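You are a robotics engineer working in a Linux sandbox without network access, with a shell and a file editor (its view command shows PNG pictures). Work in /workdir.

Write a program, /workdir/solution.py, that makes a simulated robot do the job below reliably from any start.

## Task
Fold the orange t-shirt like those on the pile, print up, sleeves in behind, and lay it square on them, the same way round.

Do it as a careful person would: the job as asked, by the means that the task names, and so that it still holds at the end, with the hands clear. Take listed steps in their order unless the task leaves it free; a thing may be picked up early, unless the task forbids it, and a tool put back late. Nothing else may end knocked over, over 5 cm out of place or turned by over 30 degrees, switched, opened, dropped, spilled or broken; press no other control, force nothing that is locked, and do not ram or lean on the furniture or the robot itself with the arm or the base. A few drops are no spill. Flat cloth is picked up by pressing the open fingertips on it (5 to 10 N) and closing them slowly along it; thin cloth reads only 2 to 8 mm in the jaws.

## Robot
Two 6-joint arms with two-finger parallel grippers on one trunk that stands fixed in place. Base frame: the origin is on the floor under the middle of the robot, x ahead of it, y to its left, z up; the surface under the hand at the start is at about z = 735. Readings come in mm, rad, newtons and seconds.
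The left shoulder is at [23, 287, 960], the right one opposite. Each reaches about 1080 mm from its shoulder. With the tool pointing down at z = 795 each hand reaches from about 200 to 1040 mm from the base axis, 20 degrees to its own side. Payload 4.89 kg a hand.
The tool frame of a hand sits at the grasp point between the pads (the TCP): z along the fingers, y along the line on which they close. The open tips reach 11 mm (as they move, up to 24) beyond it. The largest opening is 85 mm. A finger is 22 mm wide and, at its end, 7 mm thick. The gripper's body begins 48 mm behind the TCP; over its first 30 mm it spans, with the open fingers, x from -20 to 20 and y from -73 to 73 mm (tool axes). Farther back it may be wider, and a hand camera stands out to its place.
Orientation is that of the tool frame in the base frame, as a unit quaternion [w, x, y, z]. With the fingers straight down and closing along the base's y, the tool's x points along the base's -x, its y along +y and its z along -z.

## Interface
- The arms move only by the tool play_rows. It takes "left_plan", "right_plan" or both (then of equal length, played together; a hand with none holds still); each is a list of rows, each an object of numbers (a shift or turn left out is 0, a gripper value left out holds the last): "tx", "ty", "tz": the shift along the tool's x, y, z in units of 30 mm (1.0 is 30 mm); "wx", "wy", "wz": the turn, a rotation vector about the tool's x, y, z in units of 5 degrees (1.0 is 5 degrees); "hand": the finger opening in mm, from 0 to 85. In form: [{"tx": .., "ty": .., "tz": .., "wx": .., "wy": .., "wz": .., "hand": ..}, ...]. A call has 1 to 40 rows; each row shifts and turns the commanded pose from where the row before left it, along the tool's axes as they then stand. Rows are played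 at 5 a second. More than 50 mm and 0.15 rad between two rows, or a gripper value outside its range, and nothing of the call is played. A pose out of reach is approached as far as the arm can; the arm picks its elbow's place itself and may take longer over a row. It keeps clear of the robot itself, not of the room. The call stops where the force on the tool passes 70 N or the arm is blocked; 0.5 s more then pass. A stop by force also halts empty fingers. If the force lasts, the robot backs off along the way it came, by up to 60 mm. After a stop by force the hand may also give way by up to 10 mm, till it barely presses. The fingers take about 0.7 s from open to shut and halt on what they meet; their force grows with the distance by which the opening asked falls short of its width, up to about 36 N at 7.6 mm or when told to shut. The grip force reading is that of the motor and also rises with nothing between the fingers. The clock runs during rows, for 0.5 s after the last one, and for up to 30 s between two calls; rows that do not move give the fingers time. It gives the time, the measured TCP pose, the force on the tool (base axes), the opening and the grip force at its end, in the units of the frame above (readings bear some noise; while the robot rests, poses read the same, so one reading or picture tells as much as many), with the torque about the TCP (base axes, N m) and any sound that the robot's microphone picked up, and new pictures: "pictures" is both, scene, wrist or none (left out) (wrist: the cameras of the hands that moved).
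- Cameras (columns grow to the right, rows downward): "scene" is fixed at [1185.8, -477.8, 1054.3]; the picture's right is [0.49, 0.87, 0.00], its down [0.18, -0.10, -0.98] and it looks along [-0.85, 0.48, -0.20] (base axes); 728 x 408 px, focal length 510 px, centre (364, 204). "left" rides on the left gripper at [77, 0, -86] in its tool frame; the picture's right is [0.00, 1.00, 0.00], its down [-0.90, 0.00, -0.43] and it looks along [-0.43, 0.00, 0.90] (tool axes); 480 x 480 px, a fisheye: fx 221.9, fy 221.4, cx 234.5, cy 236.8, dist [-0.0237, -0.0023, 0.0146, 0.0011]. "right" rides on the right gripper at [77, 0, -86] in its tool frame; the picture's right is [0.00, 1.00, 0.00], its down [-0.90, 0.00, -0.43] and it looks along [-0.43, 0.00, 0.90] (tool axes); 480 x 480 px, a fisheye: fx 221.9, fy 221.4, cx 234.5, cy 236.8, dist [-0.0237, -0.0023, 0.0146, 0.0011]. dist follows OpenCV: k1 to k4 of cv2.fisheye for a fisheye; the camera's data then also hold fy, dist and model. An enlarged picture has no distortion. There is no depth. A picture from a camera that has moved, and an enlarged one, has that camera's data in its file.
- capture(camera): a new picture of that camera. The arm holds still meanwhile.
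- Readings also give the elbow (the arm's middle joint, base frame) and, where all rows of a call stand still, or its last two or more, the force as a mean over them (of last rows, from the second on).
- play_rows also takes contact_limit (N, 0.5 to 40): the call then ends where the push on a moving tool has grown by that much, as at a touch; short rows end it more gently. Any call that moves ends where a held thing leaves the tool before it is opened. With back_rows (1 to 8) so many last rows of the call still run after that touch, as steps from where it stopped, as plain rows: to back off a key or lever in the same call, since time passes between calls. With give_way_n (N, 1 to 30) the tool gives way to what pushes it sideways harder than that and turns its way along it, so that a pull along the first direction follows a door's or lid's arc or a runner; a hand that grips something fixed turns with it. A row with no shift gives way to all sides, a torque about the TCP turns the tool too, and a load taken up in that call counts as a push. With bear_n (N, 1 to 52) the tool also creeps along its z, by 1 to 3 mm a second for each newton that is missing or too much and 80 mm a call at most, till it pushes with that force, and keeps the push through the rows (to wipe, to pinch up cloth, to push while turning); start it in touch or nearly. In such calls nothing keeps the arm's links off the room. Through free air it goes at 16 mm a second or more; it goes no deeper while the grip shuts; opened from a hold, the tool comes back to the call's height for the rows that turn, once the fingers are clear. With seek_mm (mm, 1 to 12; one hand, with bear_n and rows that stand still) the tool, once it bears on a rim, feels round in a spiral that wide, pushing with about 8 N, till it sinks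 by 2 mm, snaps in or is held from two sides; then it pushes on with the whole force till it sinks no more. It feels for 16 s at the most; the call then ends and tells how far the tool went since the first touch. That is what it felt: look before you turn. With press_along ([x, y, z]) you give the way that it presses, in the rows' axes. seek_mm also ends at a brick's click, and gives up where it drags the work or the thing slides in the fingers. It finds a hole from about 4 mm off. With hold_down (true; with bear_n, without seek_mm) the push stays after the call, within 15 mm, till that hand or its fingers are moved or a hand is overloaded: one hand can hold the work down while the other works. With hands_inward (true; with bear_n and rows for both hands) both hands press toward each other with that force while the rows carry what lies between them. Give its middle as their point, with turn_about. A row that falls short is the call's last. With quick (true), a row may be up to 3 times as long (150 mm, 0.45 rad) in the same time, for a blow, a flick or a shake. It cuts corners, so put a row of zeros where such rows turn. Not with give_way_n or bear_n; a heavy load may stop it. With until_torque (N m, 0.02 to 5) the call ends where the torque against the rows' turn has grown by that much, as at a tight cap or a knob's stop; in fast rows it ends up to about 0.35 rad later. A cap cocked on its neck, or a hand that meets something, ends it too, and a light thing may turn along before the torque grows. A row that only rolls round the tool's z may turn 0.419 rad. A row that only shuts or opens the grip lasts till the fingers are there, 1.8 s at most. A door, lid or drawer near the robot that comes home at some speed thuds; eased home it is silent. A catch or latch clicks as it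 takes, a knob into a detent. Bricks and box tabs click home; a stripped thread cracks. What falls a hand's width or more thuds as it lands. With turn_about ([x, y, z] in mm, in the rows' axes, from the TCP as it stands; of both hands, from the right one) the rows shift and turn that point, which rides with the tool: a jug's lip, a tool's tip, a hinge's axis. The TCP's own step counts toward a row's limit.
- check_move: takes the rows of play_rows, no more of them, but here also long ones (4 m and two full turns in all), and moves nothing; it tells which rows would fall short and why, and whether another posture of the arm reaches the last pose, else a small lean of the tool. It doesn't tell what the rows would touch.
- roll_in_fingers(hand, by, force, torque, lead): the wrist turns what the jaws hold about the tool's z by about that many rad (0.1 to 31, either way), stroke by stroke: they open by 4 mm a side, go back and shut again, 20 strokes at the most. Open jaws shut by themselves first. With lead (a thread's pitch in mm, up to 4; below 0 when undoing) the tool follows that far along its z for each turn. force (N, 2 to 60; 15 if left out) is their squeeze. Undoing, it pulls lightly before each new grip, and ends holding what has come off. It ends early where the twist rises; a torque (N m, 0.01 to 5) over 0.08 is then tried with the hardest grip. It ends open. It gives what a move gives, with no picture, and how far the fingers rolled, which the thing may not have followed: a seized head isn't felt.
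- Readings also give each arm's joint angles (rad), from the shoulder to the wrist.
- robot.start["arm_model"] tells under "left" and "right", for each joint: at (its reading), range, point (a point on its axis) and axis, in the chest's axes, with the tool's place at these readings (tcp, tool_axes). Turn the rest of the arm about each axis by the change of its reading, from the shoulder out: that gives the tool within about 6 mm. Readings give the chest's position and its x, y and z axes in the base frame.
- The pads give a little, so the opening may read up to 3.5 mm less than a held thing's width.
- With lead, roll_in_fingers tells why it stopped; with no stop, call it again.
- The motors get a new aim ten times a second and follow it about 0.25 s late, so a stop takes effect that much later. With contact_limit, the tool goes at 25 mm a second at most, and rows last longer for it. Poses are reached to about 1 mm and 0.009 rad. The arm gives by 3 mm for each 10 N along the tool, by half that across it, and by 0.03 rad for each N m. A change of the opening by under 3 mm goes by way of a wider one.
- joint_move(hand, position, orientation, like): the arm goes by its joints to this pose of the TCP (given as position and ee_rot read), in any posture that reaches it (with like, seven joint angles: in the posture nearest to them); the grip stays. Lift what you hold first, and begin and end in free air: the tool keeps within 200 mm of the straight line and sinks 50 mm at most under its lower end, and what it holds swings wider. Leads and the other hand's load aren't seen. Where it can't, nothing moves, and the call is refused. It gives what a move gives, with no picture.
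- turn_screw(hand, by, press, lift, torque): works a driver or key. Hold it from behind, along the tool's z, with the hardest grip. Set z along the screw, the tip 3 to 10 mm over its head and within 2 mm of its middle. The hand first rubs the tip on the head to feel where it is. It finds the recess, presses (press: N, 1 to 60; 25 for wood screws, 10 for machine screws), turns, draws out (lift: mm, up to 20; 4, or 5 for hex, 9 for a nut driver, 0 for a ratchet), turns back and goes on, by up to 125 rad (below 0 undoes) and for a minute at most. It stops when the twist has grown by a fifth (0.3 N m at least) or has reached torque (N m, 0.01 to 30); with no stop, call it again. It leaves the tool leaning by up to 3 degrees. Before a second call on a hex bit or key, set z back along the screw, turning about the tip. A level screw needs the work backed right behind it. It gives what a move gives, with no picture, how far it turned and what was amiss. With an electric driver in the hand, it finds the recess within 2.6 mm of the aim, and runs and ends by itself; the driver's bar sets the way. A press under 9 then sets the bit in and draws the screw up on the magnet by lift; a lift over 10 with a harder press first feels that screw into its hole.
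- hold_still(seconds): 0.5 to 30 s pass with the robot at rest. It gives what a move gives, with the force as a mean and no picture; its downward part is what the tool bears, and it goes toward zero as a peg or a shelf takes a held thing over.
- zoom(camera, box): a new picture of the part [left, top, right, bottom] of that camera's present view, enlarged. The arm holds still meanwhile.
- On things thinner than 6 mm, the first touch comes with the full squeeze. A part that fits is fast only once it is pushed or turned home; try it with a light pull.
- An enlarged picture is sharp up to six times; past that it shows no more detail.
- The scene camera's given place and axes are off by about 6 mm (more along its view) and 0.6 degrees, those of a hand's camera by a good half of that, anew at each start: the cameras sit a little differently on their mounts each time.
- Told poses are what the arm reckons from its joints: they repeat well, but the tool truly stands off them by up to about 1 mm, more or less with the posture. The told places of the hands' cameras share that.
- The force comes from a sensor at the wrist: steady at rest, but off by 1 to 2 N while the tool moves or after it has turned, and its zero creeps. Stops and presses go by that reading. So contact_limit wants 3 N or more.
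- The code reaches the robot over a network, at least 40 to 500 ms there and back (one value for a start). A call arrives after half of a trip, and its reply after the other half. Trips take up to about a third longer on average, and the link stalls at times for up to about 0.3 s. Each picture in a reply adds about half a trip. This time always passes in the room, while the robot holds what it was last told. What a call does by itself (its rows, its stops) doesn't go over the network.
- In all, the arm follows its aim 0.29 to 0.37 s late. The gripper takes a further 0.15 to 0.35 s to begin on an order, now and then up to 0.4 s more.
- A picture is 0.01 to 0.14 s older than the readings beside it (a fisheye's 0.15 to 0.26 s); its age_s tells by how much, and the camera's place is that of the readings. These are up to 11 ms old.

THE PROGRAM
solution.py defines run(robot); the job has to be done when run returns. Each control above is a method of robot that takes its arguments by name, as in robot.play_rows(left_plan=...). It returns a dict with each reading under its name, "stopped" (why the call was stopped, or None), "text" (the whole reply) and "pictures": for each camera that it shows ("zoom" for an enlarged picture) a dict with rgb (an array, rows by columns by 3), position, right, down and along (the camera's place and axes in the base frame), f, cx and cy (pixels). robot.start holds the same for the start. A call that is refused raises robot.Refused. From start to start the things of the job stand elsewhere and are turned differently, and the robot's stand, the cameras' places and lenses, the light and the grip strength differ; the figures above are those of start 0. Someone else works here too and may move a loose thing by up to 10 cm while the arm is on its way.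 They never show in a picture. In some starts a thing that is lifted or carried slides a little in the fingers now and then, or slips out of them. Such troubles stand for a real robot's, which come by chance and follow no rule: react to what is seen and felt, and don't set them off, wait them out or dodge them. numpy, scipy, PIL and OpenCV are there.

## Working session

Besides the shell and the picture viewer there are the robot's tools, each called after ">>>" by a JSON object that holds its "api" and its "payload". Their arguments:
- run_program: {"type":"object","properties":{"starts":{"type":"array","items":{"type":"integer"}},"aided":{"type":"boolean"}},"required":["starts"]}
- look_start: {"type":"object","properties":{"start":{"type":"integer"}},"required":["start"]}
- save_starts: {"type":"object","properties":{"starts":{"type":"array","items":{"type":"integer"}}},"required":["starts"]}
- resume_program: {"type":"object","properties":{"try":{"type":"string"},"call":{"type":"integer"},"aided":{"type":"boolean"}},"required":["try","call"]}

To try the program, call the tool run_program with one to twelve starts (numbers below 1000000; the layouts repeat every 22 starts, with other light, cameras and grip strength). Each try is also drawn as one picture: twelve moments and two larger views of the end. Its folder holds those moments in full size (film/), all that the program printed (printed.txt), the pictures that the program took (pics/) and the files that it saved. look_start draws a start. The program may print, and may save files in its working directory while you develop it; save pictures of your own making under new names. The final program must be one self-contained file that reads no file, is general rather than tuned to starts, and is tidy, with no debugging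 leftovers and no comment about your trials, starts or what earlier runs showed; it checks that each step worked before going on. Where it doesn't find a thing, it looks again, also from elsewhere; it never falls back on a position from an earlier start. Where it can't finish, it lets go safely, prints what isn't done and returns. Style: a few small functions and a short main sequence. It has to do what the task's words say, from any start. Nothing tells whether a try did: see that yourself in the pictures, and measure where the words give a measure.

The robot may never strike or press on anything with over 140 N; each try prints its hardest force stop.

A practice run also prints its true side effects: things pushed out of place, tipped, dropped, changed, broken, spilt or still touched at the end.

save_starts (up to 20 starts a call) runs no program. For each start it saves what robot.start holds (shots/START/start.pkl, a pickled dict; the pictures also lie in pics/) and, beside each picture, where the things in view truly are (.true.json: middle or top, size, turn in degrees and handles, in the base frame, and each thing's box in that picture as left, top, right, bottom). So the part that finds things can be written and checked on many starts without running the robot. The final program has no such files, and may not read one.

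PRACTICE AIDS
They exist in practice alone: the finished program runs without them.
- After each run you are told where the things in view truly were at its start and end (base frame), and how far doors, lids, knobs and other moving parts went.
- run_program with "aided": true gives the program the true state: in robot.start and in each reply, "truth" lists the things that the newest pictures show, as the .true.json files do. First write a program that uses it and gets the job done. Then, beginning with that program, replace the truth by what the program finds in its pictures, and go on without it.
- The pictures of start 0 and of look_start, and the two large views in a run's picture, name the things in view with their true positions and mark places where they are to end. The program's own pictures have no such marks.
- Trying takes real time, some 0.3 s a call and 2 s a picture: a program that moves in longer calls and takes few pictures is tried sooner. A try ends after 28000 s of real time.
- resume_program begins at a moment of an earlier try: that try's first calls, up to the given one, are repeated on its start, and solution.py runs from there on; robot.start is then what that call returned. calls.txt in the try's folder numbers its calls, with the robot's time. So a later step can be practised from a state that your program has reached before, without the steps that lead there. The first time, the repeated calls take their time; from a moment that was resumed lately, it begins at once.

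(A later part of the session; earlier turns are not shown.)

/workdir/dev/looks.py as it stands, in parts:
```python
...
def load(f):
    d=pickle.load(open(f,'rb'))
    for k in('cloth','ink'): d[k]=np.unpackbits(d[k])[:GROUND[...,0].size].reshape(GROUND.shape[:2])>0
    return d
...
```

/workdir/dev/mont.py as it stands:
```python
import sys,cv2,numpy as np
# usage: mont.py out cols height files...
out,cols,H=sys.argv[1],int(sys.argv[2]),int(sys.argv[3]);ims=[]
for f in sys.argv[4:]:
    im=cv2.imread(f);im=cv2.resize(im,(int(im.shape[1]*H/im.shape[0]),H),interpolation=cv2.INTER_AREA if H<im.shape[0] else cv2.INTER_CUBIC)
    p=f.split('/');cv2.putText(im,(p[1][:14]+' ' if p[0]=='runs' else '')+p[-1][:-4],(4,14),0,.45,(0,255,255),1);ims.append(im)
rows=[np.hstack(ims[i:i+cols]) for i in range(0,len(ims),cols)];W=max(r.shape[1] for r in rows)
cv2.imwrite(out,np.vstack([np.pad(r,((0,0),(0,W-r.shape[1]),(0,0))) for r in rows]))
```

```bash
cd /workdir && for s in 0 1 3 4; do echo == $s; cut -c1-150 runs/040_start$s/log.txt | grep -v pinched; done; python3 dev/looks.py 040 2: 10 200 720 0 1 3 4
```

```text
== 0
pile [585, -421, -55]
CREASE [112.  95.]
look0045 real=117 area=32 ink=0 (0.17, 823.0)
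  unfold t=46 cpu=22 cost=0.4 to [816, -262, -72] r[799, -26] tilt [0, 27]
look0078 real=291 area=72 ink=0 (0.39, 773.0)
  unfold t=78 cpu=24 cost=0.4 to [816, -262, -72] r[747, -78] tilt [0, 27]
look0110 real=414 area=60 ink=0 (0.34, 783.0)
  unfold t=111 cpu=27 cost=1.8 to [853, -91, 24] l[697, -17] tilt [0, 23] r[879, -486] tilt [0, 52]
   drift [-10   8]
HOLD 160
look0152 real=546 area=111 ink=0 (0.6, 766.0)
   fit [937, -25, -125] mean/90/95/max [7, 16, 17, 19] 
   fit [971, -50, -116] mean/90/95/max [5, 14, 18, 29] 
  unfold t=153 cpu=29 cost=21.1 to [770, -130, -108] r[1028, -253] tilt [28, 36] l[763, -142] tilt [15, 27]
HOLD 178
look0195 real=649 area=164 ink=0 (0.89, 769.0)
   fit [769, -126, -108] mean/90/95/max [5, 15, 21, 32] 70
  unfold t=195 cpu=40 cost=21.6 to [710, -130, -114] r[874, -329] tilt [0, 23] l[565, -230] tilt [15, 45]
   drift [-10   8]
HOLD 140
look0254 real=850 area=144 ink=202 (0.78, 767.0)
   fit [783, -109, -144] mean/90/95/max [9, 32, 47, 59] 
  unfold t=255 cpu=45 cost=5.3 to [853, -91, 24] l[960, -79] tilt [40, 23] r[454, -173] tilt [0, 41]
   drift [-8  0]
HOLD 140
look0297 real=959 area=114 ink=0 (0.62, 767.0)
   fit [920, -43, -117] mean/90/95/max [7, 15, 18, 28] 
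   fit [950, -60, -110] mean/90/95/max [5, 17, 21, 30] 
  unfold t=298 cpu=47 cost=20.4 to [770, -130, -108] l[770, -187] tilt [15, 36] r[1008, -261] tilt [15, 27]
HOLD 160
look0340 real=1042 area=159 ink=0 (0.88, 770.0)
   fit [751, -122, -105] mean/90/95/max [6, 27, 34, 45] 116
  unfold t=341 cpu=48 cost=20.7 to [770, -130, -108] r[847, -329] tilt [0, 36] l[579, -232] tilt [15, 17]
HOLD 178
look0381 real=1124 area=159 ink=0 (0.88, 776.0)
   fit [760, -130, -108] mean/90/95/max [5, 19, 28, 40] 109
  unfold t=381 cpu=55 cost=22.2 to [710, -130, -114] l[575, -214] tilt [0, 45] r[866, -344] tilt [0, 29]
   drift [-8 14]
HOLD 140
look0436 real=1249 area=143 ink=316 (0.78, 763.0)
  unfold t=436 cpu=60 cost=3.8 to [853, -91, 24] r[959, -70] tilt [28, 52] l[476, -195] tilt [28, 27]
   drift [-8  2]
   drift [-2 -8]
HOLD 140
look0479 real=1334 area=109 ink=712 (0.59, 762.0)
   fit [973, -31, 156] mean/90/95/max [4, 10, 22, 51] 
   fit [958, -78, 171] mean/90/95/max [5, 13, 17, 25] 
  unfold t=480 cpu=63 cost=17.2 to [850, -110, 12] r[756, -74] tilt [0, 41] l[858, 161] tilt [0, 31]
   drift [-10   0]
HOLD 160
look0523 real=1444 area=162 ink=0 (0.85, 775.0)
   fit [885, -143, 18] mean/90/95/max [7, 23, 31, 37] 120
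  unfold t=524 cpu=68 cost=3.0 to [867, -116, 18] l[940, 121] tilt [15, 23] r[726, -326] tilt [28, 36]
HOLD 160
look0565 real=1626 area=115 ink=39 (0.62, 764.0)
Traceback (most recent call last):
  File "solution.py", line 1164, in run
    try: _run(robot)
         ~~~~^^^^^^^
  File "solution.py", line 1071, in run
    fold_and_stack(arms, pose)
    ~~~~~~~~~~~~~~^^^^^^^^^^^^
  File "solution.py", line 1103, in g
    try: r=f(*a,**k)
           ~^^^^^^^^
  File "solution.py", line 1086, in fold_and_stack
    _fs(arms,pose);pile_pic(arms)
    ~~~^^^^^^^^^^^
  File "solution.py", line 1052, in fold_and_stack
    pose = lay_flat(arms, pose)
  File "solution.py", line 1103, in g
    try: r=f(*a,**k)
           ~^^^^^^^^
  File "solution.py", line 1027, in lay_flat
    pose, deed = persist(unfold, arms, pose, done)
                 ~~~~~~~^^^^^^^^^^^^^^^^^^^^^^^^^^
  File "solution.py", line 979, in persist
    return step(arms, *arguments)
  File "solution.py", line 1090, in unfold
    return _un(arms,pose,done)
  File "solution.py", line 1001, in unfold
    room, shirt = arms.room, look_at_shirt(arms, pose, 500, 5)
                             ~~~~~~~~~~~~~^^^^^^^^^^^^^^^^^^^^
  File "solution.py", line 1107, in g
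    if after: after(r,*a,**k)
              ~~~~~^^^^^^^^^^
  File "solution.py", line 1138, in _look
    if time.time()-_T0>globals().get('LIMIT',3000): raise RuntimeError('time')
                                                    ^^^^^^^^^^^^^^^^^^^^^^^^^^
RuntimeError: time

end real=1626
== 1
pile [652, -342, 12]
CREASE [112.  95.]
look0052 real=161 area=32 ink=0 (0.18, 823.0)
  unfold t=52 cpu=36 cost=0.6 to [770, -2, -60] r[593, 50] tilt [0, 27]
look0081 real=333 area=63 ink=0 (0.34, 778.0)
  unfold t=82 cpu=38 cost=0.5 to [770, -2, -60] r[672, 165] tilt [0, 27]
look0110 real=459 area=57 ink=0 (0.32, 788.0)
  unfold t=111 cpu=43 cost=1.2 to [660, 70, -180] r[881, -205] tilt [0, 17] l[667, 208] tilt [0, 8]
HOLD 140
look0143 real=605 area=107 ink=833 (0.57, 761.0)
   fit [508, 103, -29] mean/90/95/max [4, 7, 25, 57] 
   fit [521, 137, -18] mean/90/95/max [6, 13, 22, 32] 
  unfold t=143 cpu=112 cost=6.1 to [690, 70, -180] l[728, 126] tilt [0, 23] r[603, -96] tilt [0, 27]
   drift [8 0]
   drift [ 4 -8]
HOLD 160
look0204 real=836 area=107 ink=0 (0.58, 773.0)
   fit [529, 212, -43] mean/90/95/max [8, 26, 41, 65] 
   fit [658, 68, 126] mean/90/95/max [8, 18, 23, 37] 
  unfold t=204 cpu=116 cost=2.4 to [752, 49, -66] l[788, 302] tilt [28, 41]
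   drift [ 6 -4]
look0239 real=916 area=66 ink=0 (0.37, 785.0)
  unfold t=239 cpu=121 cost=1.3 to [660, 90, -180] r[834, -159] tilt [0, 8] l[624, 272] tilt [0, 27]
   drift [ 8 -6]
HOLD 160
look0276 real=1021 area=81 ink=0 (0.44, 770.0)
  unfold t=276 cpu=125 cost=0.6 to [770, -2, -60] r[506, -156] tilt [0, 27]
   drift [10 -4]
look0309 real=1096 area=75 ink=0 (0.41, 775.0)
  unfold t=309 cpu=130 cost=1.4 to [660, 90, -180] r[884, -205] tilt [0, 8] l[568, 188] tilt [0, 27]
HOLD 160
look0341 real=1172 area=118 ink=0 (0.63, 763.0)
   fit [557, 82, 36] mean/90/95/max [9, 18, 21, 28] 
   fit [542, 111, 39] mean/90/95/max [6, 17, 21, 35] 
  unfold t=342 cpu=134 cost=3.3 to [730, 10, 12] l[576, 318] tilt [0, 17] r[772, 107] tilt [0, 29]
   drift [10 -2]
HOLD 178
look0382 real=1256 area=169 ink=0 (0.9, 767.0)
   fit [728, 4, 7] mean/90/95/max [4, 9, 11, 15] 95
  unfold t=382 cpu=137 cost=3.4 to [730, 10, 12] l[869, 185] tilt [15, 17] r[906, -136] tilt [0, 41]
HOLD 140
look0421 real=1354 area=167 ink=0 (0.9, 767.0)
   fit [741, 17, 15] mean/90/95/max [5, 11, 12, 13] 91
  unfold t=422 cpu=140 cost=3.7 to [730, 10, 12] l[879, 186] tilt [15, 17] r[939, -56] tilt [15, 29]
HOLD 160
look0460 real=1442 area=165 ink=0 (0.88, 768.0)
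   fit [736, 11, 11] mean/90/95/max [4, 10, 12, 21] 86
  unfold t=460 cpu=147 cost=1.5 to [660, 90, -180] r[560, -179] tilt [15, 17] l[837, 218] tilt [0, 17]
   drift [ 0 -8]
HOLD 160
look0495 real=1601 area=111 ink=0 (0.6, 772.0)
Traceback (most recent call last):
  File "solution.py", line 1164, in run
    try: _run(robot)
         ~~~~^^^^^^^
  File "solution.py", line 1071, in run
    fold_and_stack(arms, pose)
    ~~~~~~~~~~~~~~^^^^^^^^^^^^
  File "solution.py", line 1103, in g
    try: r=f(*a,**k)
           ~^^^^^^^^
  File "solution.py", line 1086, in fold_and_stack
    _fs(arms,pose);pile_pic(arms)
    ~~~^^^^^^^^^^^
  File "solution.py", line 1052, in fold_and_stack
    pose = lay_flat(arms, pose)
  File "solution.py", line 1103, in g
    try: r=f(*a,**k)
           ~^^^^^^^^
  File "solution.py", line 1027, in lay_flat
    pose, deed = persist(unfold, arms, pose, done)
                 ~~~~~~~^^^^^^^^^^^^^^^^^^^^^^^^^^
  File "solution.py", line 979, in persist
    return step(arms, *arguments)
  File "solution.py", line 1090, in unfold
    return _un(arms,pose,done)
  File "solution.py", line 1001, in unfold
    room, shirt = arms.room, look_at_shirt(arms, pose, 500, 5)
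                             ~~~~~~~~~~~~~^^^^^^^^^^^^^^^^^^^^
  File "solution.py", line 1107, in g
    if after: after(r,*a,**k)
              ~~~~~^^^^^^^^^^
  File "solution.py", line 1138, in _look
    if time.time()-_T0>globals().get('LIMIT',3000): raise RuntimeError('time')
                                                    ^^^^^^^^^^^^^^^^^^^^^^^^^^
RuntimeError: time

end real=1601
== 3
pile [640, -225, -49]
CREASE [112.  75.]
look0034 real=55 area=32 ink=0 (0.18, 823.0)
  unfold t=34 cpu=9 cost=1.2 to [896, -82, -72] r[821, 83] tilt [15, 36]
   drift [6 6]
look0065 real=151 area=58 ink=0 (0.31, 781.0)
  unfold t=66 cpu=12 cost=1.2 to [896, -82, -72] r[823, 114] tilt [15, 36]
   drift [4 6]
look0097 real=285 area=69 ink=558 (0.37, 780.0)
  unfold t=97 cpu=15 cost=3.5 to [920, 70, 0] l[796, 150] tilt [0, 41] r[963, -293] tilt [15, 36]
HOLD 178
look0136 real=429 area=157 ink=648 (0.8, 764.0)
  unfold t=137 cpu=21 cost=1.3 to [870, -82, -60] r[753, -40] tilt [0, 36]
look0178 real=558 area=82 ink=90 (0.44, 781.0)
  unfold t=179 cpu=25 cost=3.5 to [900, 70, 0] l[716, 142] tilt [0, 29] r[989, -279] tilt [15, 36]
HOLD 178
look0215 real=643 area=111 ink=0 (0.6, 768.0)
   fit [1026, 72, 139] mean/90/95/max [5, 15, 20, 30] 
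   fit [1006, 34, 147] mean/90/95/max [7, 16, 22, 31] 
  unfold t=216 cpu=39 cost=21.1 to [750, 50, -102] l[1016, 287] tilt [15, 36] r[790, 57] tilt [0, 41]
HOLD 140
look0266 real=811 area=140 ink=397 (0.79, 805.0)
  unfold t=266 cpu=44 cost=4.3 to [920, 70, 0] l[974, 149] tilt [15, 41] r[540, -67] tilt [0, 41]
   drift [-6 10]
HOLD 140
look0309 real=901 area=105 ink=0 (0.58, 766.0)
   fit [1043, 94, -149] mean/90/95/max [6, 11, 18, 26] 
   fit [1081, 49, -130] mean/90/95/max [5, 10, 31, 62] 
  unfold t=310 cpu=67 cost=21.7 to [830, -10, 108] l[868, -6] tilt [15, 36] r[1062, -170] tilt [40, 41]
   drift [8 4]
HOLD 160
look0367 real=1046 area=118 ink=490 (0.64, 779.0)
   fit [887, 17, -138] mean/90/95/max [8, 16, 32, 64] 
  unfold t=367 cpu=69 cost=1.4 to [915, 69, -96] l[905, 209] tilt [0, 41]
look0402 real=1133 area=61 ink=0 (0.35, 780.0)
  unfold t=403 cpu=72 cost=3.6 to [900, 70, 0] l[985, 280] tilt [15, 29] r[903, -173] tilt [0, 36]
HOLD 160
look0441 real=1214 area=110 ink=0 (0.61, 765.0)
   fit [988, 89, -141] mean/90/95/max [5, 13, 17, 26] 
   fit [1033, 49, -123] mean/90/95/max [4, 9, 15, 30] 
  unfold t=442 cpu=95 cost=24.3 to [790, -10, 120] l[813, -19] tilt [0, 36] r[1063, -176] tilt [40, 29]
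   drift [20  4]
HOLD 178
look0499 real=1334 area=132 ink=563 (0.79, 788.0)
  unfold t=499 cpu=97 cost=1.4 to [870, -82, -60] r[830, -260] tilt [15, 36]
   drift [-10   0]
look0532 real=1412 area=73 ink=0 (0.4, 772.0)
  unfold t=533 cpu=101 cost=3.6 to [900, 70, 0] l[815, 143] tilt [0, 29] r[972, -293] tilt [15, 36]
   drift [8 0]
HOLD 178
look0571 real=1614 area=123 ink=606 (0.67, 767.0)
Traceback (most recent call last):
  File "solution.py", line 1164, in run
    try: _run(robot)
         ~~~~^^^^^^^
  File "solution.py", line 1071, in run
    fold_and_stack(arms, pose)
    ~~~~~~~~~~~~~~^^^^^^^^^^^^
  File "solution.py", line 1103, in g
    try: r=f(*a,**k)
           ~^^^^^^^^
  File "solution.py", line 1086, in fold_and_stack
    _fs(arms,pose);pile_pic(arms)
    ~~~^^^^^^^^^^^
  File "solution.py", line 1052, in fold_and_stack
    pose = lay_flat(arms, pose)
  File "solution.py", line 1103, in g
    try: r=f(*a,**k)
           ~^^^^^^^^
  File "solution.py", line 1027, in lay_flat
    pose, deed = persist(unfold, arms, pose, done)
                 ~~~~~~~^^^^^^^^^^^^^^^^^^^^^^^^^^
  File "solution.py", line 979, in persist
    return step(arms, *arguments)
  File "solution.py", line 1090, in unfold
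    return _un(arms,pose,done)
  File "solution.py", line 1001, in unfold
    room, shirt = arms.room, look_at_shirt(arms, pose, 500, 5)
                             ~~~~~~~~~~~~~^^^^^^^^^^^^^^^^^^^^
  File "solution.py", line 1107, in g
    if after: after(r,*a,**k)
              ~~~~~^^^^^^^^^^
  File "solution.py", line 1138, in _look
    if time.time()-_T0>globals().get('LIMIT',3000): raise RuntimeError('time')
                                                    ^^^^^^^^^^^^^^^^^^^^^^^^^^
RuntimeError: time

end real=1614
== 4
pile [482, -272, 9]
CREASE [112.  75.]
look0055 real=176 area=31 ink=0 (0.18, 823.0)
  unfold t=56 cpu=40 cost=0.4 to [760, -105, 102] r[428, 100] tilt [0, 27]
look0090 real=381 area=71 ink=0 (0.4, 770.0)
  unfold t=90 cpu=43 cost=0.3 to [760, -105, 102] r[761, -308] tilt [0, 27]
look0120 real=499 area=69 ink=226 (0.39, 778.0)
  unfold t=120 cpu=48 cost=1.1 to [554, 121, 84] r[888, -301] tilt [0, 41] l[708, 125] tilt [0, 29]
   drift [-10  -4]
   drift [-8 -2]
HOLD 178
look0162 real=637 area=112 ink=97 (0.63, 766.0)
  unfold t=162 cpu=52 cost=0.5 to [760, -105, 102] r[336, 298] tilt [15, 27]
look0201 real=742 area=75 ink=92 (0.43, 775.0)
  unfold t=202 cpu=58 cost=1.2 to [544, 127, 72] l[715, 124] tilt [0, 41] r[761, -354] tilt [0, 36]
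   drift [-8 -4]
HOLD 178
look0244 real=858 area=75 ink=0 (0.43, 772.0)
  unfold t=244 cpu=61 cost=0.7 to [760, -105, 102] r[811, 180] tilt [28, 27]
   drift [ 8 18]
look0281 real=948 area=59 ink=689 (0.35, 783.0)
  unfold t=282 cpu=66 cost=1.1 to [517, 99, 168] r[855, -321] tilt [0, 17] l[709, 114] tilt [0, 7]
HOLD 178
look0317 real=1071 area=84 ink=227 (0.47, 770.0)
  unfold t=317 cpu=69 cost=0.6 to [760, -105, 102] r[419, 351] tilt [0, 27]
   off right 328.0 [4, 4, 6]
look0354 real=1160 area=75 ink=300 (0.44, 780.0)
  unfold t=355 cpu=73 cost=1.4 to [544, 127, 72] r[789, -357] tilt [0, 41] l[715, 123] tilt [0, 41]
   drift [-4 -6]
HOLD 178
look0395 real=1264 area=81 ink=735 (0.46, 776.0)
   fit [566, 87, 54] mean/90/95/max [8, 25, 33, 38] 
   fit [508, 116, 73] mean/90/95/max [8, 28, 38, 50] 
  unfold t=395 cpu=75 cost=0.5 to [760, -105, 102] r[361, 344] tilt [15, 27]
   drift [0 8]
look0433 real=1355 area=70 ink=290 (0.42, 774.0)
  unfold t=433 cpu=80 cost=1.4 to [544, 127, 72] l[710, 119] tilt [0, 52] r[863, -340] tilt [0, 41]
HOLD 178
look0474 real=1449 area=77 ink=678 (0.44, 776.0)
   fit [576, 87, 54] mean/90/95/max [8, 24, 32, 43] 
   fit [518, 115, 74] mean/90/95/max [8, 26, 37, 47] 
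  unfold t=475 cpu=84 cost=0.5 to [760, -105, 102] r[367, 347] tilt [15, 27]
   drift [0 8]
look0514 real=1637 area=78 ink=328 (0.45, 765.0)
Traceback (most recent call last):
  File "solution.py", line 1164, in run
    try: _run(robot)
         ~~~~^^^^^^^
  File "solution.py", line 1071, in run
    fold_and_stack(arms, pose)
    ~~~~~~~~~~~~~~^^^^^^^^^^^^
  File "solution.py", line 1103, in g
    try: r=f(*a,**k)
           ~^^^^^^^^
  File "solution.py", line 1086, in fold_and_stack
    _fs(arms,pose);pile_pic(arms)
    ~~~^^^^^^^^^^^
  File "solution.py", line 1052, in fold_and_stack
    pose = lay_flat(arms, pose)
  File "solution.py", line 1103, in g
    try: r=f(*a,**k)
           ~^^^^^^^^
  File "solution.py", line 1027, in lay_flat
    pose, deed = persist(unfold, arms, pose, done)
                 ~~~~~~~^^^^^^^^^^^^^^^^^^^^^^^^^^
  File "solution.py", line 979, in persist
    return step(arms, *arguments)
  File "solution.py", line 1090, in unfold
    return _un(arms,pose,done)
  File "solution.py", line 1001, in unfold
    room, shirt = arms.room, look_at_shirt(arms, pose, 500, 5)
                             ~~~~~~~~~~~~~^^^^^^^^^^^^^^^^^^^^
  File "solution.py", line 1107, in g
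    if after: after(r,*a,**k)
              ~~~~~^^^^^^^^^^
  File "solution.py", line 1138, in _look
    if time.time()-_T0>globals().get('LIMIT',3000): raise RuntimeError('time')
                                                    ^^^^^^^^^^^^^^^^^^^^^^^^^^
RuntimeError: time

end real=1637
```

View /workdir/v/a.png

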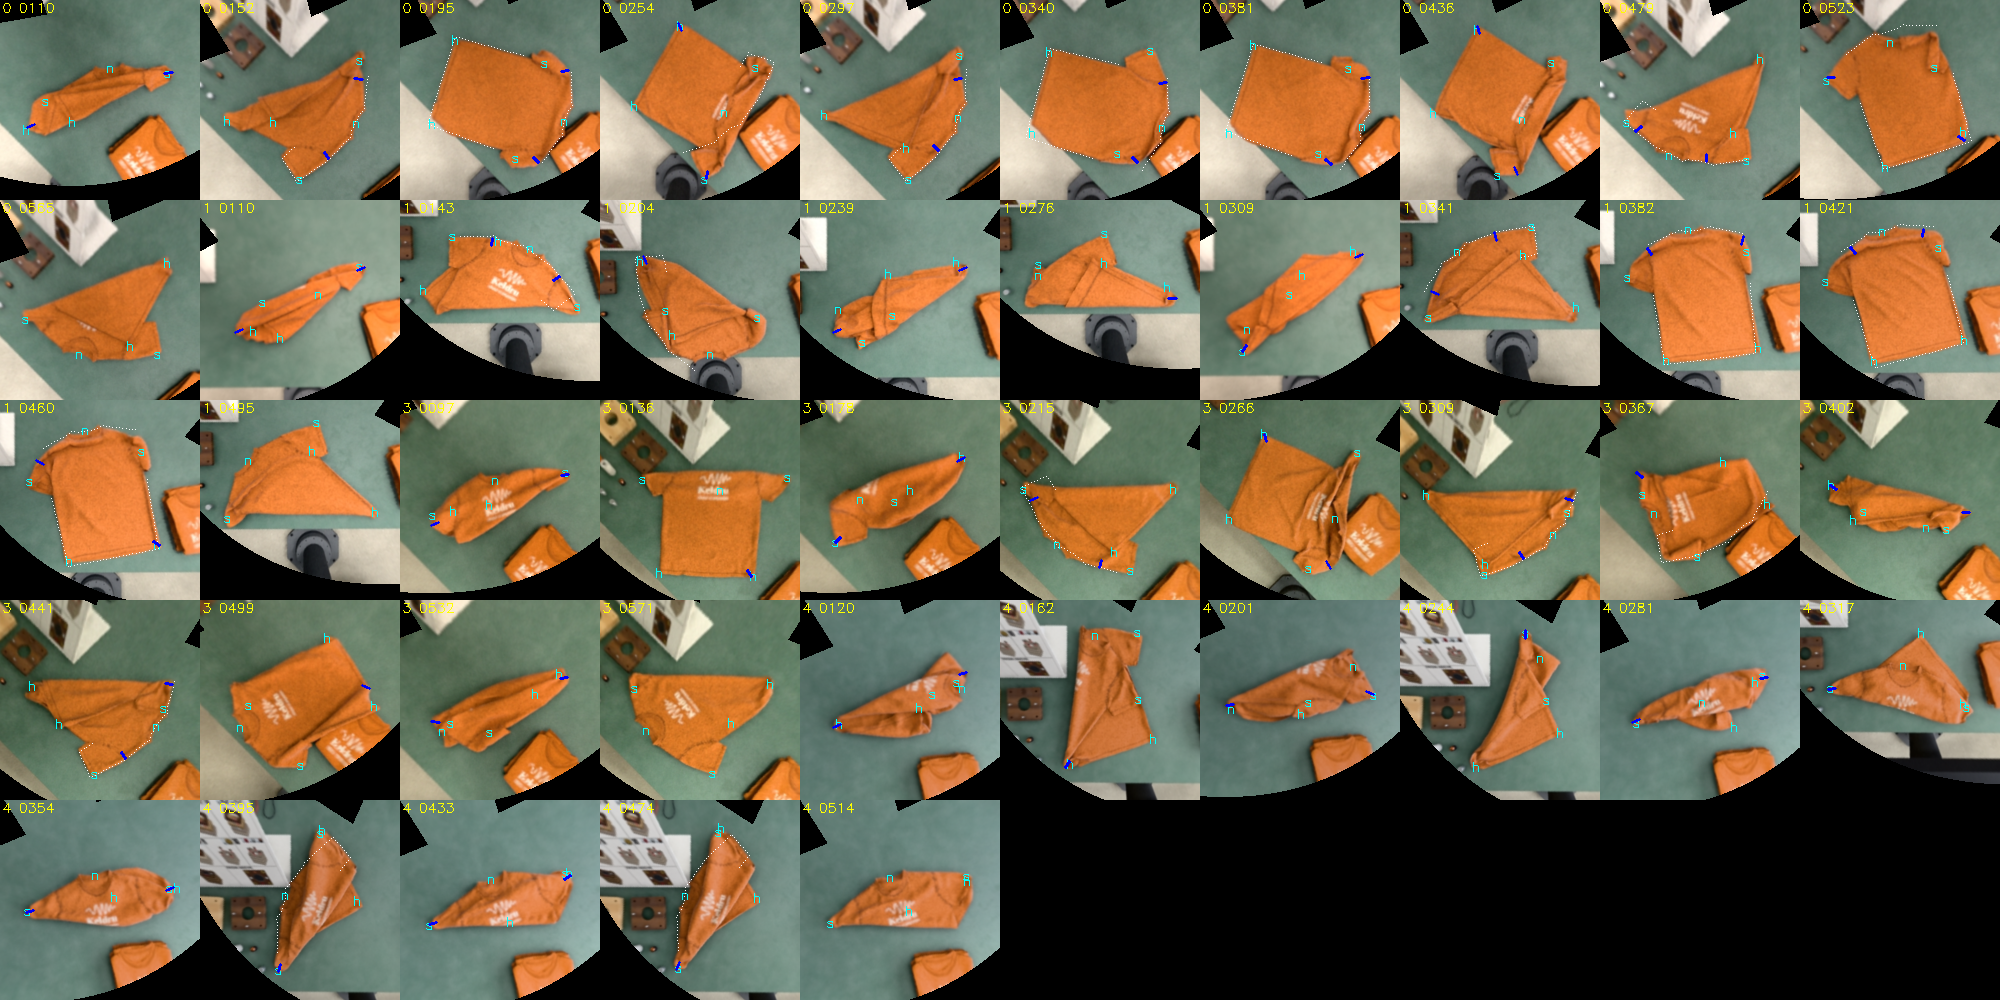

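```bash
cd /workdir && cat > dev/brief.sh <<'E'
#!/bin/sh
# brief.sh RUN starts...
r=$1; shift
for s in "$@"; do echo "== $s"; grep -v -e pinched -e drift -e '^  File' -e '^    ' -e Traceback -e '^$' runs/${r}_start$s/log.txt | sed -e 's/ real=[0-9]*//' -e 's/ cpu=[0-9]*//' -e 's/mean.90.95.max//' -e 's/, /,/g'| cut -c1-140; done
E
chmod +x dev/brief.sh; python3 dev/looks.py 040 3: 10 200 720 5 7 8 9; cp v/a.png v/b.png;  python3 dev/looks.py 040 3: 10 200 720 12 13 16 20; grep -h -e '!' -e SETBACK runs/040_start*/log.txt | cut -c1-300 | head -20
```

```text
  ! play None ['left hand out of reach, approached as far as the arm can: row 3 (row 3: the arm would meet the other arm; short by 15.0 mm and 0.0 rad)'] [([770, -262, 855], [0.77, 1.306, 0.0, 0.616, 2.651, 2.183, 0.726], 38.5), ([978, -58, 793], [0.096, 1.311, 0.0, 0.6, 2.304, 0.96, -0.735], 37.4)]
  SETBACK in look_at_shirt : an arm was stopped on its way
  ! play None ['left hand out of reach, approached as far as the arm can: row 2 (row 2: the arm would meet the other arm; short by 28.0 mm and 0.0 rad)'] [([770, -262, 855], [0.77, 1.306, 0.0, 0.616, 2.651, 2.185, 0.726], 38.5), ([978, -58, 794], [0.096, 1.311, 0.0, 0.6, 2.304, 0.96, -0.735], 37.4)]
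  SETBACK in look_at_shirt : an arm was stopped on its way
  ! play stopped in row 2 (left hand): the arm was blocked (arm near the other arm); the commanded pose is now the measured one [] [([770, -262, 855], [0.77, 1.306, 0.0, 0.616, 2.651, 2.185, 0.726], 38.5), ([978, -57, 793], [0.096, 1.312, 0.0, 0.597, 2.302, 0.962, -0.735], 37.4)]
  SETBACK in look_at_shirt : an arm was stopped on its way
  ! play None ['left hand out of reach, approached as far as the arm can: row 2 (row 2: the arm would meet the other arm; short by 23.0 mm and 0.0 rad)'] [([770, -262, 860], [0.77, 1.3, 0.0, 0.616, 2.646, 2.183, 0.726], 38.5), ([978, -57, 794], [0.096, 1.312, 0.0, 0.597, 2.302, 0.962, -0.735], 37.4)
  SETBACK in look_at_shirt : an arm was stopped on its way
  ! play None ['left hand out of reach, approached as far as the arm can: row 2 (row 2: the arm would meet the other arm; short by 24.0 mm and 0.0 rad)'] [([770, -262, 862], [0.77, 1.297, 0.0, 0.618, 2.642, 2.183, 0.726], 38.5), ([979, -58, 793], [0.094, 1.312, 0.0, 0.595, 2.3, 0.96, -0.737], 37.4)]
  SETBACK in look_at_shirt : an arm was stopped on its way
```

View /workdir/v/b.png

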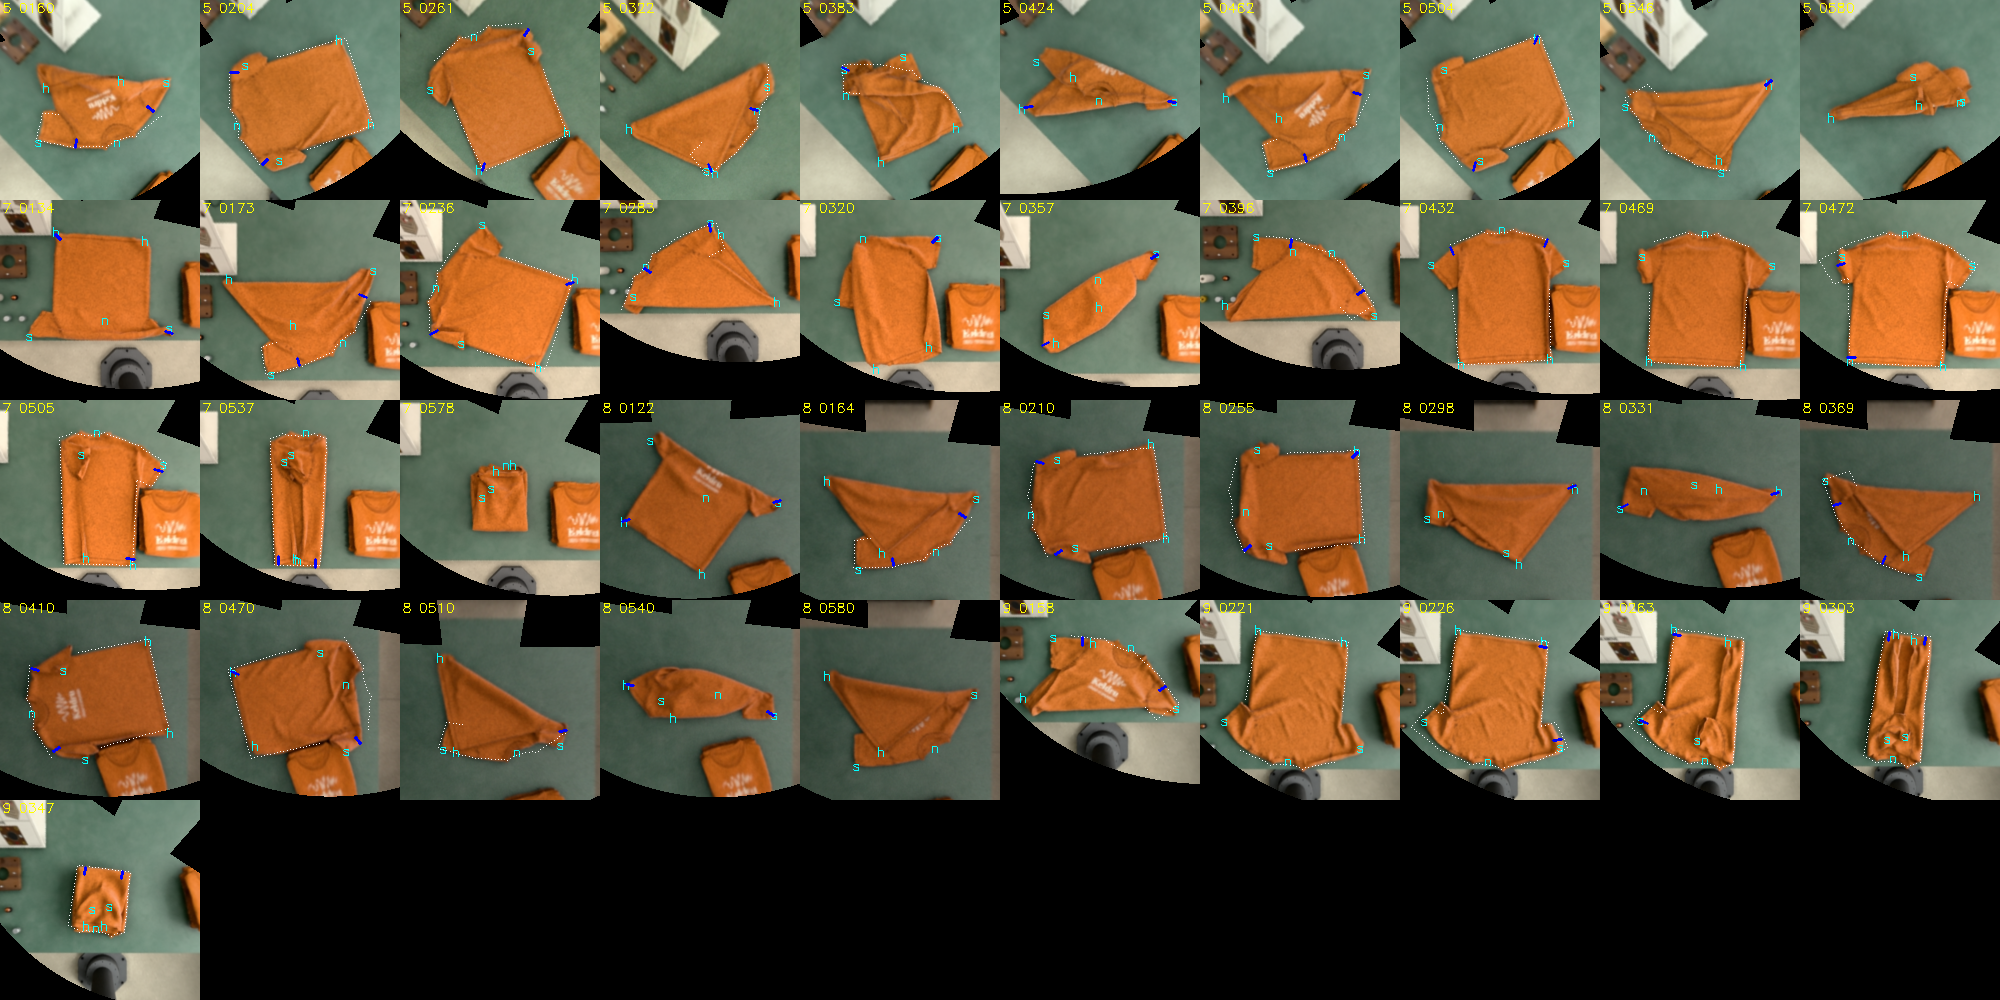

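View /workdir/v/a.png

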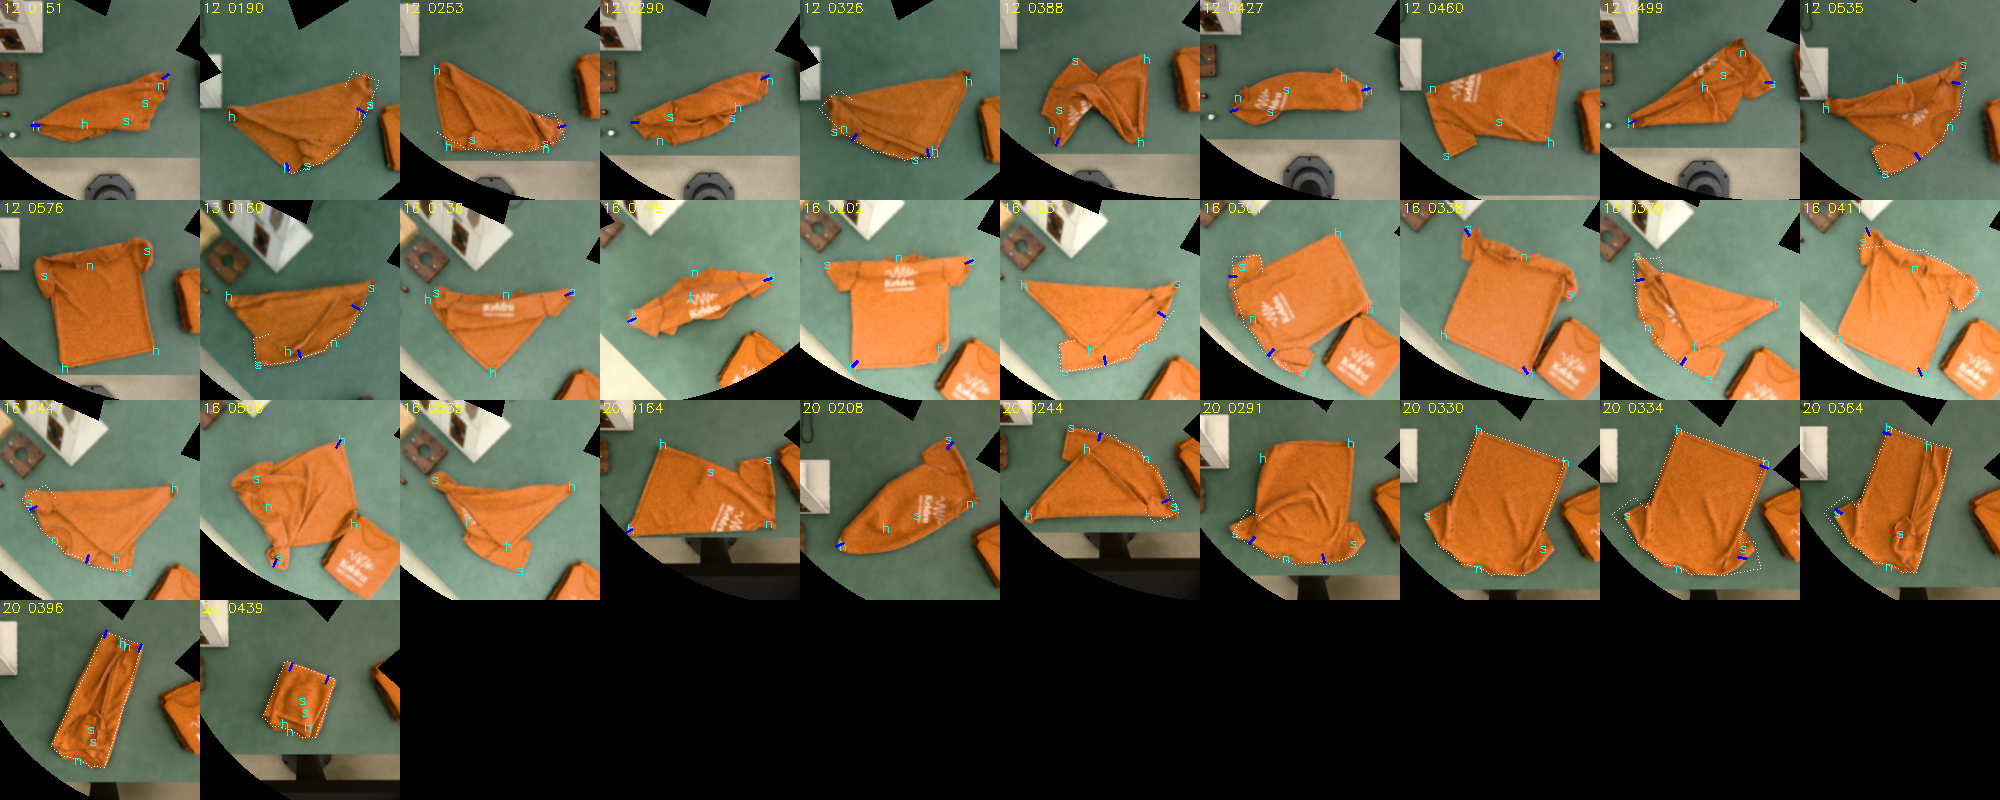

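```bash
cd /workdir && python3 dev/mont.py v/a.png 4 420 runs/040_start9/side_top.png runs/040_start9/side_z.png runs/040_start20/side_top.png runs/040_start20/side_z.png; tail -3 runs/040_start9/log.txt | cut -c1-900; tail -3 runs/040_start20/log.txt | cut -c1-900; ls runs/040_start9 runs/040_start9/film
```

```text
   pinched [6.8, 4.7]
{'name': 'orange t-shirt', 'centre': [667.0, -394.0, 794.0], 'corners': [[558.0, -314.0, 806.0], [574.0, -499.0, 800.0], [795.0, -477.0, 788.0], [779.0, -291.0, 780.0]], 'top_z': 817.0, 'own_corners': [[750.0, -345.0, 780.0], [745.0, -439.0, 791.0], [729.0, -365.0, 801.0], [715.0, -436.0, 803.0]], 'lies_open': 0.26, 'neck': [787.0, -387.0, 773.0]}
end real=1177
   pinched [7.6, 2.3]
{'name': 'orange t-shirt', 'centre': [512.0, -341.0, 791.0], 'corners': [[377.0, -295.0, 801.0], [471.0, -458.0, 800.0], [659.0, -384.0, 748.0], [561.0, -204.0, 783.0]], 'top_z': 829.0, 'own_corners': [[565.0, -293.0, 786.0], [596.0, -402.0, 767.0], [603.0, -376.0, 780.0], [547.0, -347.0, 783.0]], 'lies_open': 0.28, 'neck': [598.0, -270.0, 782.0]}
end real=1381
runs/040_start9:
calls.txt
film
film.png
final.pkl
log.txt
look0057.pkl
look0090.pkl
look0122.pkl
look0158.pkl
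look0221.pkl
look0226.pkl
look0263.pkl
look0303.pkl
look0347.pkl
pics
printed.txt
room.pkl
side_top.png
side_z.png
solution.py

runs/040_start9/film:
00_0s.png
01_22s.png
02_64s.png
03_89s.png
04_102s.png
05_133s.png
06_151s.png
07_222s.png
08_252s.png
09_312s.png
10_347s.png
11_399s.png
```

View /workdir/v/a.png

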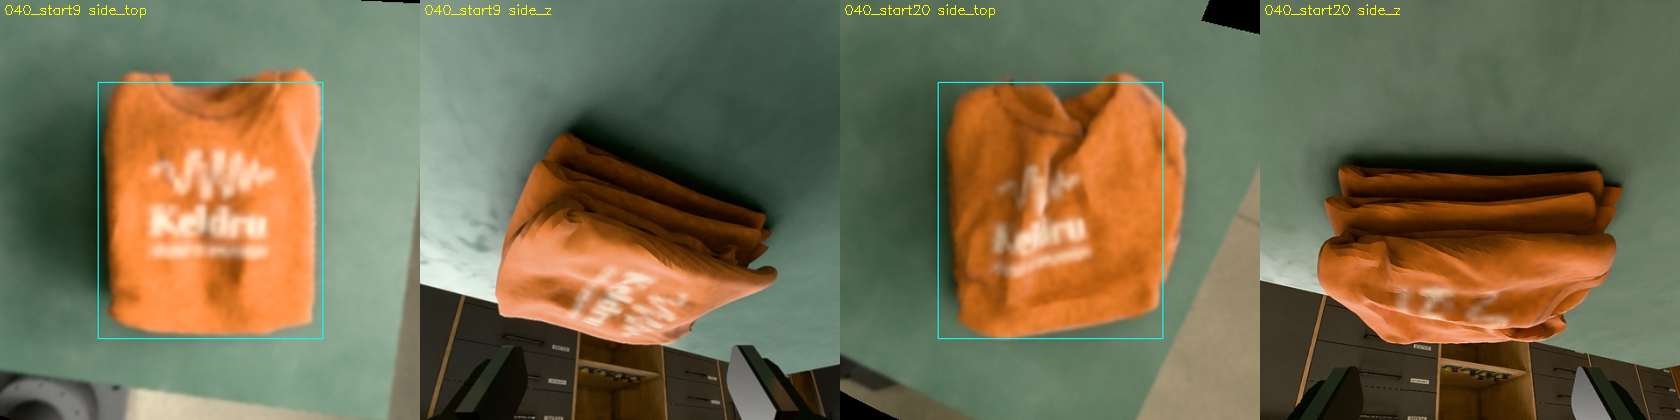

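```bash
cd /workdir && cut -c1-260 dev/q20.py; echo; cut -c1-220 dev/e038.py | tail -22; python3 - <<'E'
import json,glob
f=sorted(glob.glob('/workdir/shots/0/pics/*scene*.true.json')+glob.glob('/workdir/shots/0/*scene*.true.json'))[0]
for t in json.load(open(f)) if isinstance(json.load(open(f)),list) else json.load(open(f)).values(): print(str(t)[:420])
E
grep -h top_z runs/0[23]*/log.txt | cut -c1-420 | tail -5
```

```text
def survey(arms):
    import zlib,base64
    t,f,h,p=pickle.loads(zlib.decompress(base64.b85decode(b'c%1FsJ&a`8dEW8r{QwhUof!)UhP{E%!GeGX0^wi)6BIB32OJC-IG9A%a%hYIYecMuz!DH(V-0e-Km!icWTIqa#v3Rw7FNbUP6%6(;&r;Q61wZ$uC9Bl?!9%+J?}Zs`S|||kY;+iZ})kh=k2Pl?rr|JcYgiZZg73`FJJ%cFMj&-@BHbH|MKIXeCIEI_Fvxo`Ja9K@t^(t
    r=arms.room=Room.__new__(Room);r.table=depth_in(t);r.free=depth_in(f);r.heights=h;r.set_pile(p);return r

PICS='scene'
def carries(room, depth, pack, length, goal, flip, level):
    holds = [hold_at(depth, pack, -length / 2, y, 180) for y in (68, -68)]
    drop = length - 27
    descent = [(drop - 15, level + drop + 12, 0.35, 1), (drop - 35, level + drop - 20, 0.45, 1),
               (0.4 * drop, level + 0.58 * drop, 0.6, 0.8), (0, level + 22, 0.7, 0.8)]
    source, end = (within(pose, 27 - length / 2, 0, np.pi) for pose in (pack, goal))
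    for ways in laying(holds, source, end, flip, descent):
        yield plan(room, ways)
def run(robot):
    arms = Arms(robot)
    room = survey(arms)
    cloth,_=look_at_shirt(arms, room, np.array([762.,30]),400,15)
    pack,size=pack_of(cloth,np.array([762.,30,0]))
    holds=[hold_at(depth_in(cloth), pack, -119, y, 180) for y in (68, -68)]
    poses=list(np.linspace(pack,[630,0,-90*DEG],6));poses.append(within(poses[-1],-50))
    ways=[way_through(h,[[*placed(relative(h[:2],pack),p),24,p[2]+np.pi,.5,1] for p in poses]) for h in holds]
    perform(arms,plan(room,ways)[1],cloth,THICK,150);goal=poses[-1]
    cloth,_=look_at_shirt(arms, room, goal[:2],400,15);widths(cloth,goal)
    pack,size=pack_of(cloth,goal)
    perform(arms,easiest(carries(room,depth_in(cloth),pack,size[0],room.pile,True,PILE_HEIGHT))[1],cloth,THICK,150)
    pile_pic(arms,room)
0.0
[{'name': 'orange t-shirt', 'centre': [796.0, -135.0, 765.0], 'corners': [[780.0, -2.0, 750.0], [724.0, -213.0, 748.0], [864.0, -232.0, 741.0], [857.0, -55.0, 744.0]], 'top_z': 823.0, 'own_corners': [[747.0, -71.0, 737.0], [770.0, -151.0, 740.0], [735.0, -196.0, 736.0], [806.0, -30.0, 736.0]], 'lies_open': 0.17, 'neck': [860.0, -214.0, 744.0], 'box': [369, 307, 562, 408]}, {'name': 'folded orange t-shirt', 'centre': 
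{'name': 'orange t-shirt', 'centre': [456.0, -256.0, 779.0], 'corners': [[313.0, -153.0, 745.0], [482.0, -402.0, 784.0], [622.0, -357.0, 793.0], [464.0, -112.0, 749.0]], 'top_z': 840.0, 'own_corners': [[518.0, -211.0, 795.0], [566.0, -358.0, 805.0], [470.0, -184.0, 783.0], [438.0, -123.0, 746.0]], 'lies_open': 0.29, 'neck': [354.0, -166.0, 737.0]}
{'name': 'orange t-shirt', 'centre': [509.0, -342.0, 797.0], 'corners': [[405.0, -276.0, 783.0], [461.0, -468.0, 789.0], [652.0, -373.0, 776.0], [575.0, -206.0, 784.0]], 'top_z': 836.0, 'own_corners': [[589.0, -256.0, 798.0], [623.0, -353.0, 796.0], [493.0, -342.0, 805.0], [533.0, -375.0, 795.0]], 'lies_open': 0.24, 'neck': [598.0, -312.0, 787.0]}
{'name': 'orange t-shirt', 'centre': [502.0, -342.0, 792.0], 'corners': [[374.0, -291.0, 802.0], [441.0, -459.0, 801.0], [654.0, -367.0, 758.0], [598.0, -214.0, 771.0]], 'top_z': 823.0, 'own_corners': [[523.0, -186.0, 779.0], [597.0, -380.0, 782.0], [537.0, -325.0, 796.0], [555.0, -364.0, 784.0]], 'lies_open': 0.3, 'neck': [638.0, -306.0, 768.0]}
```

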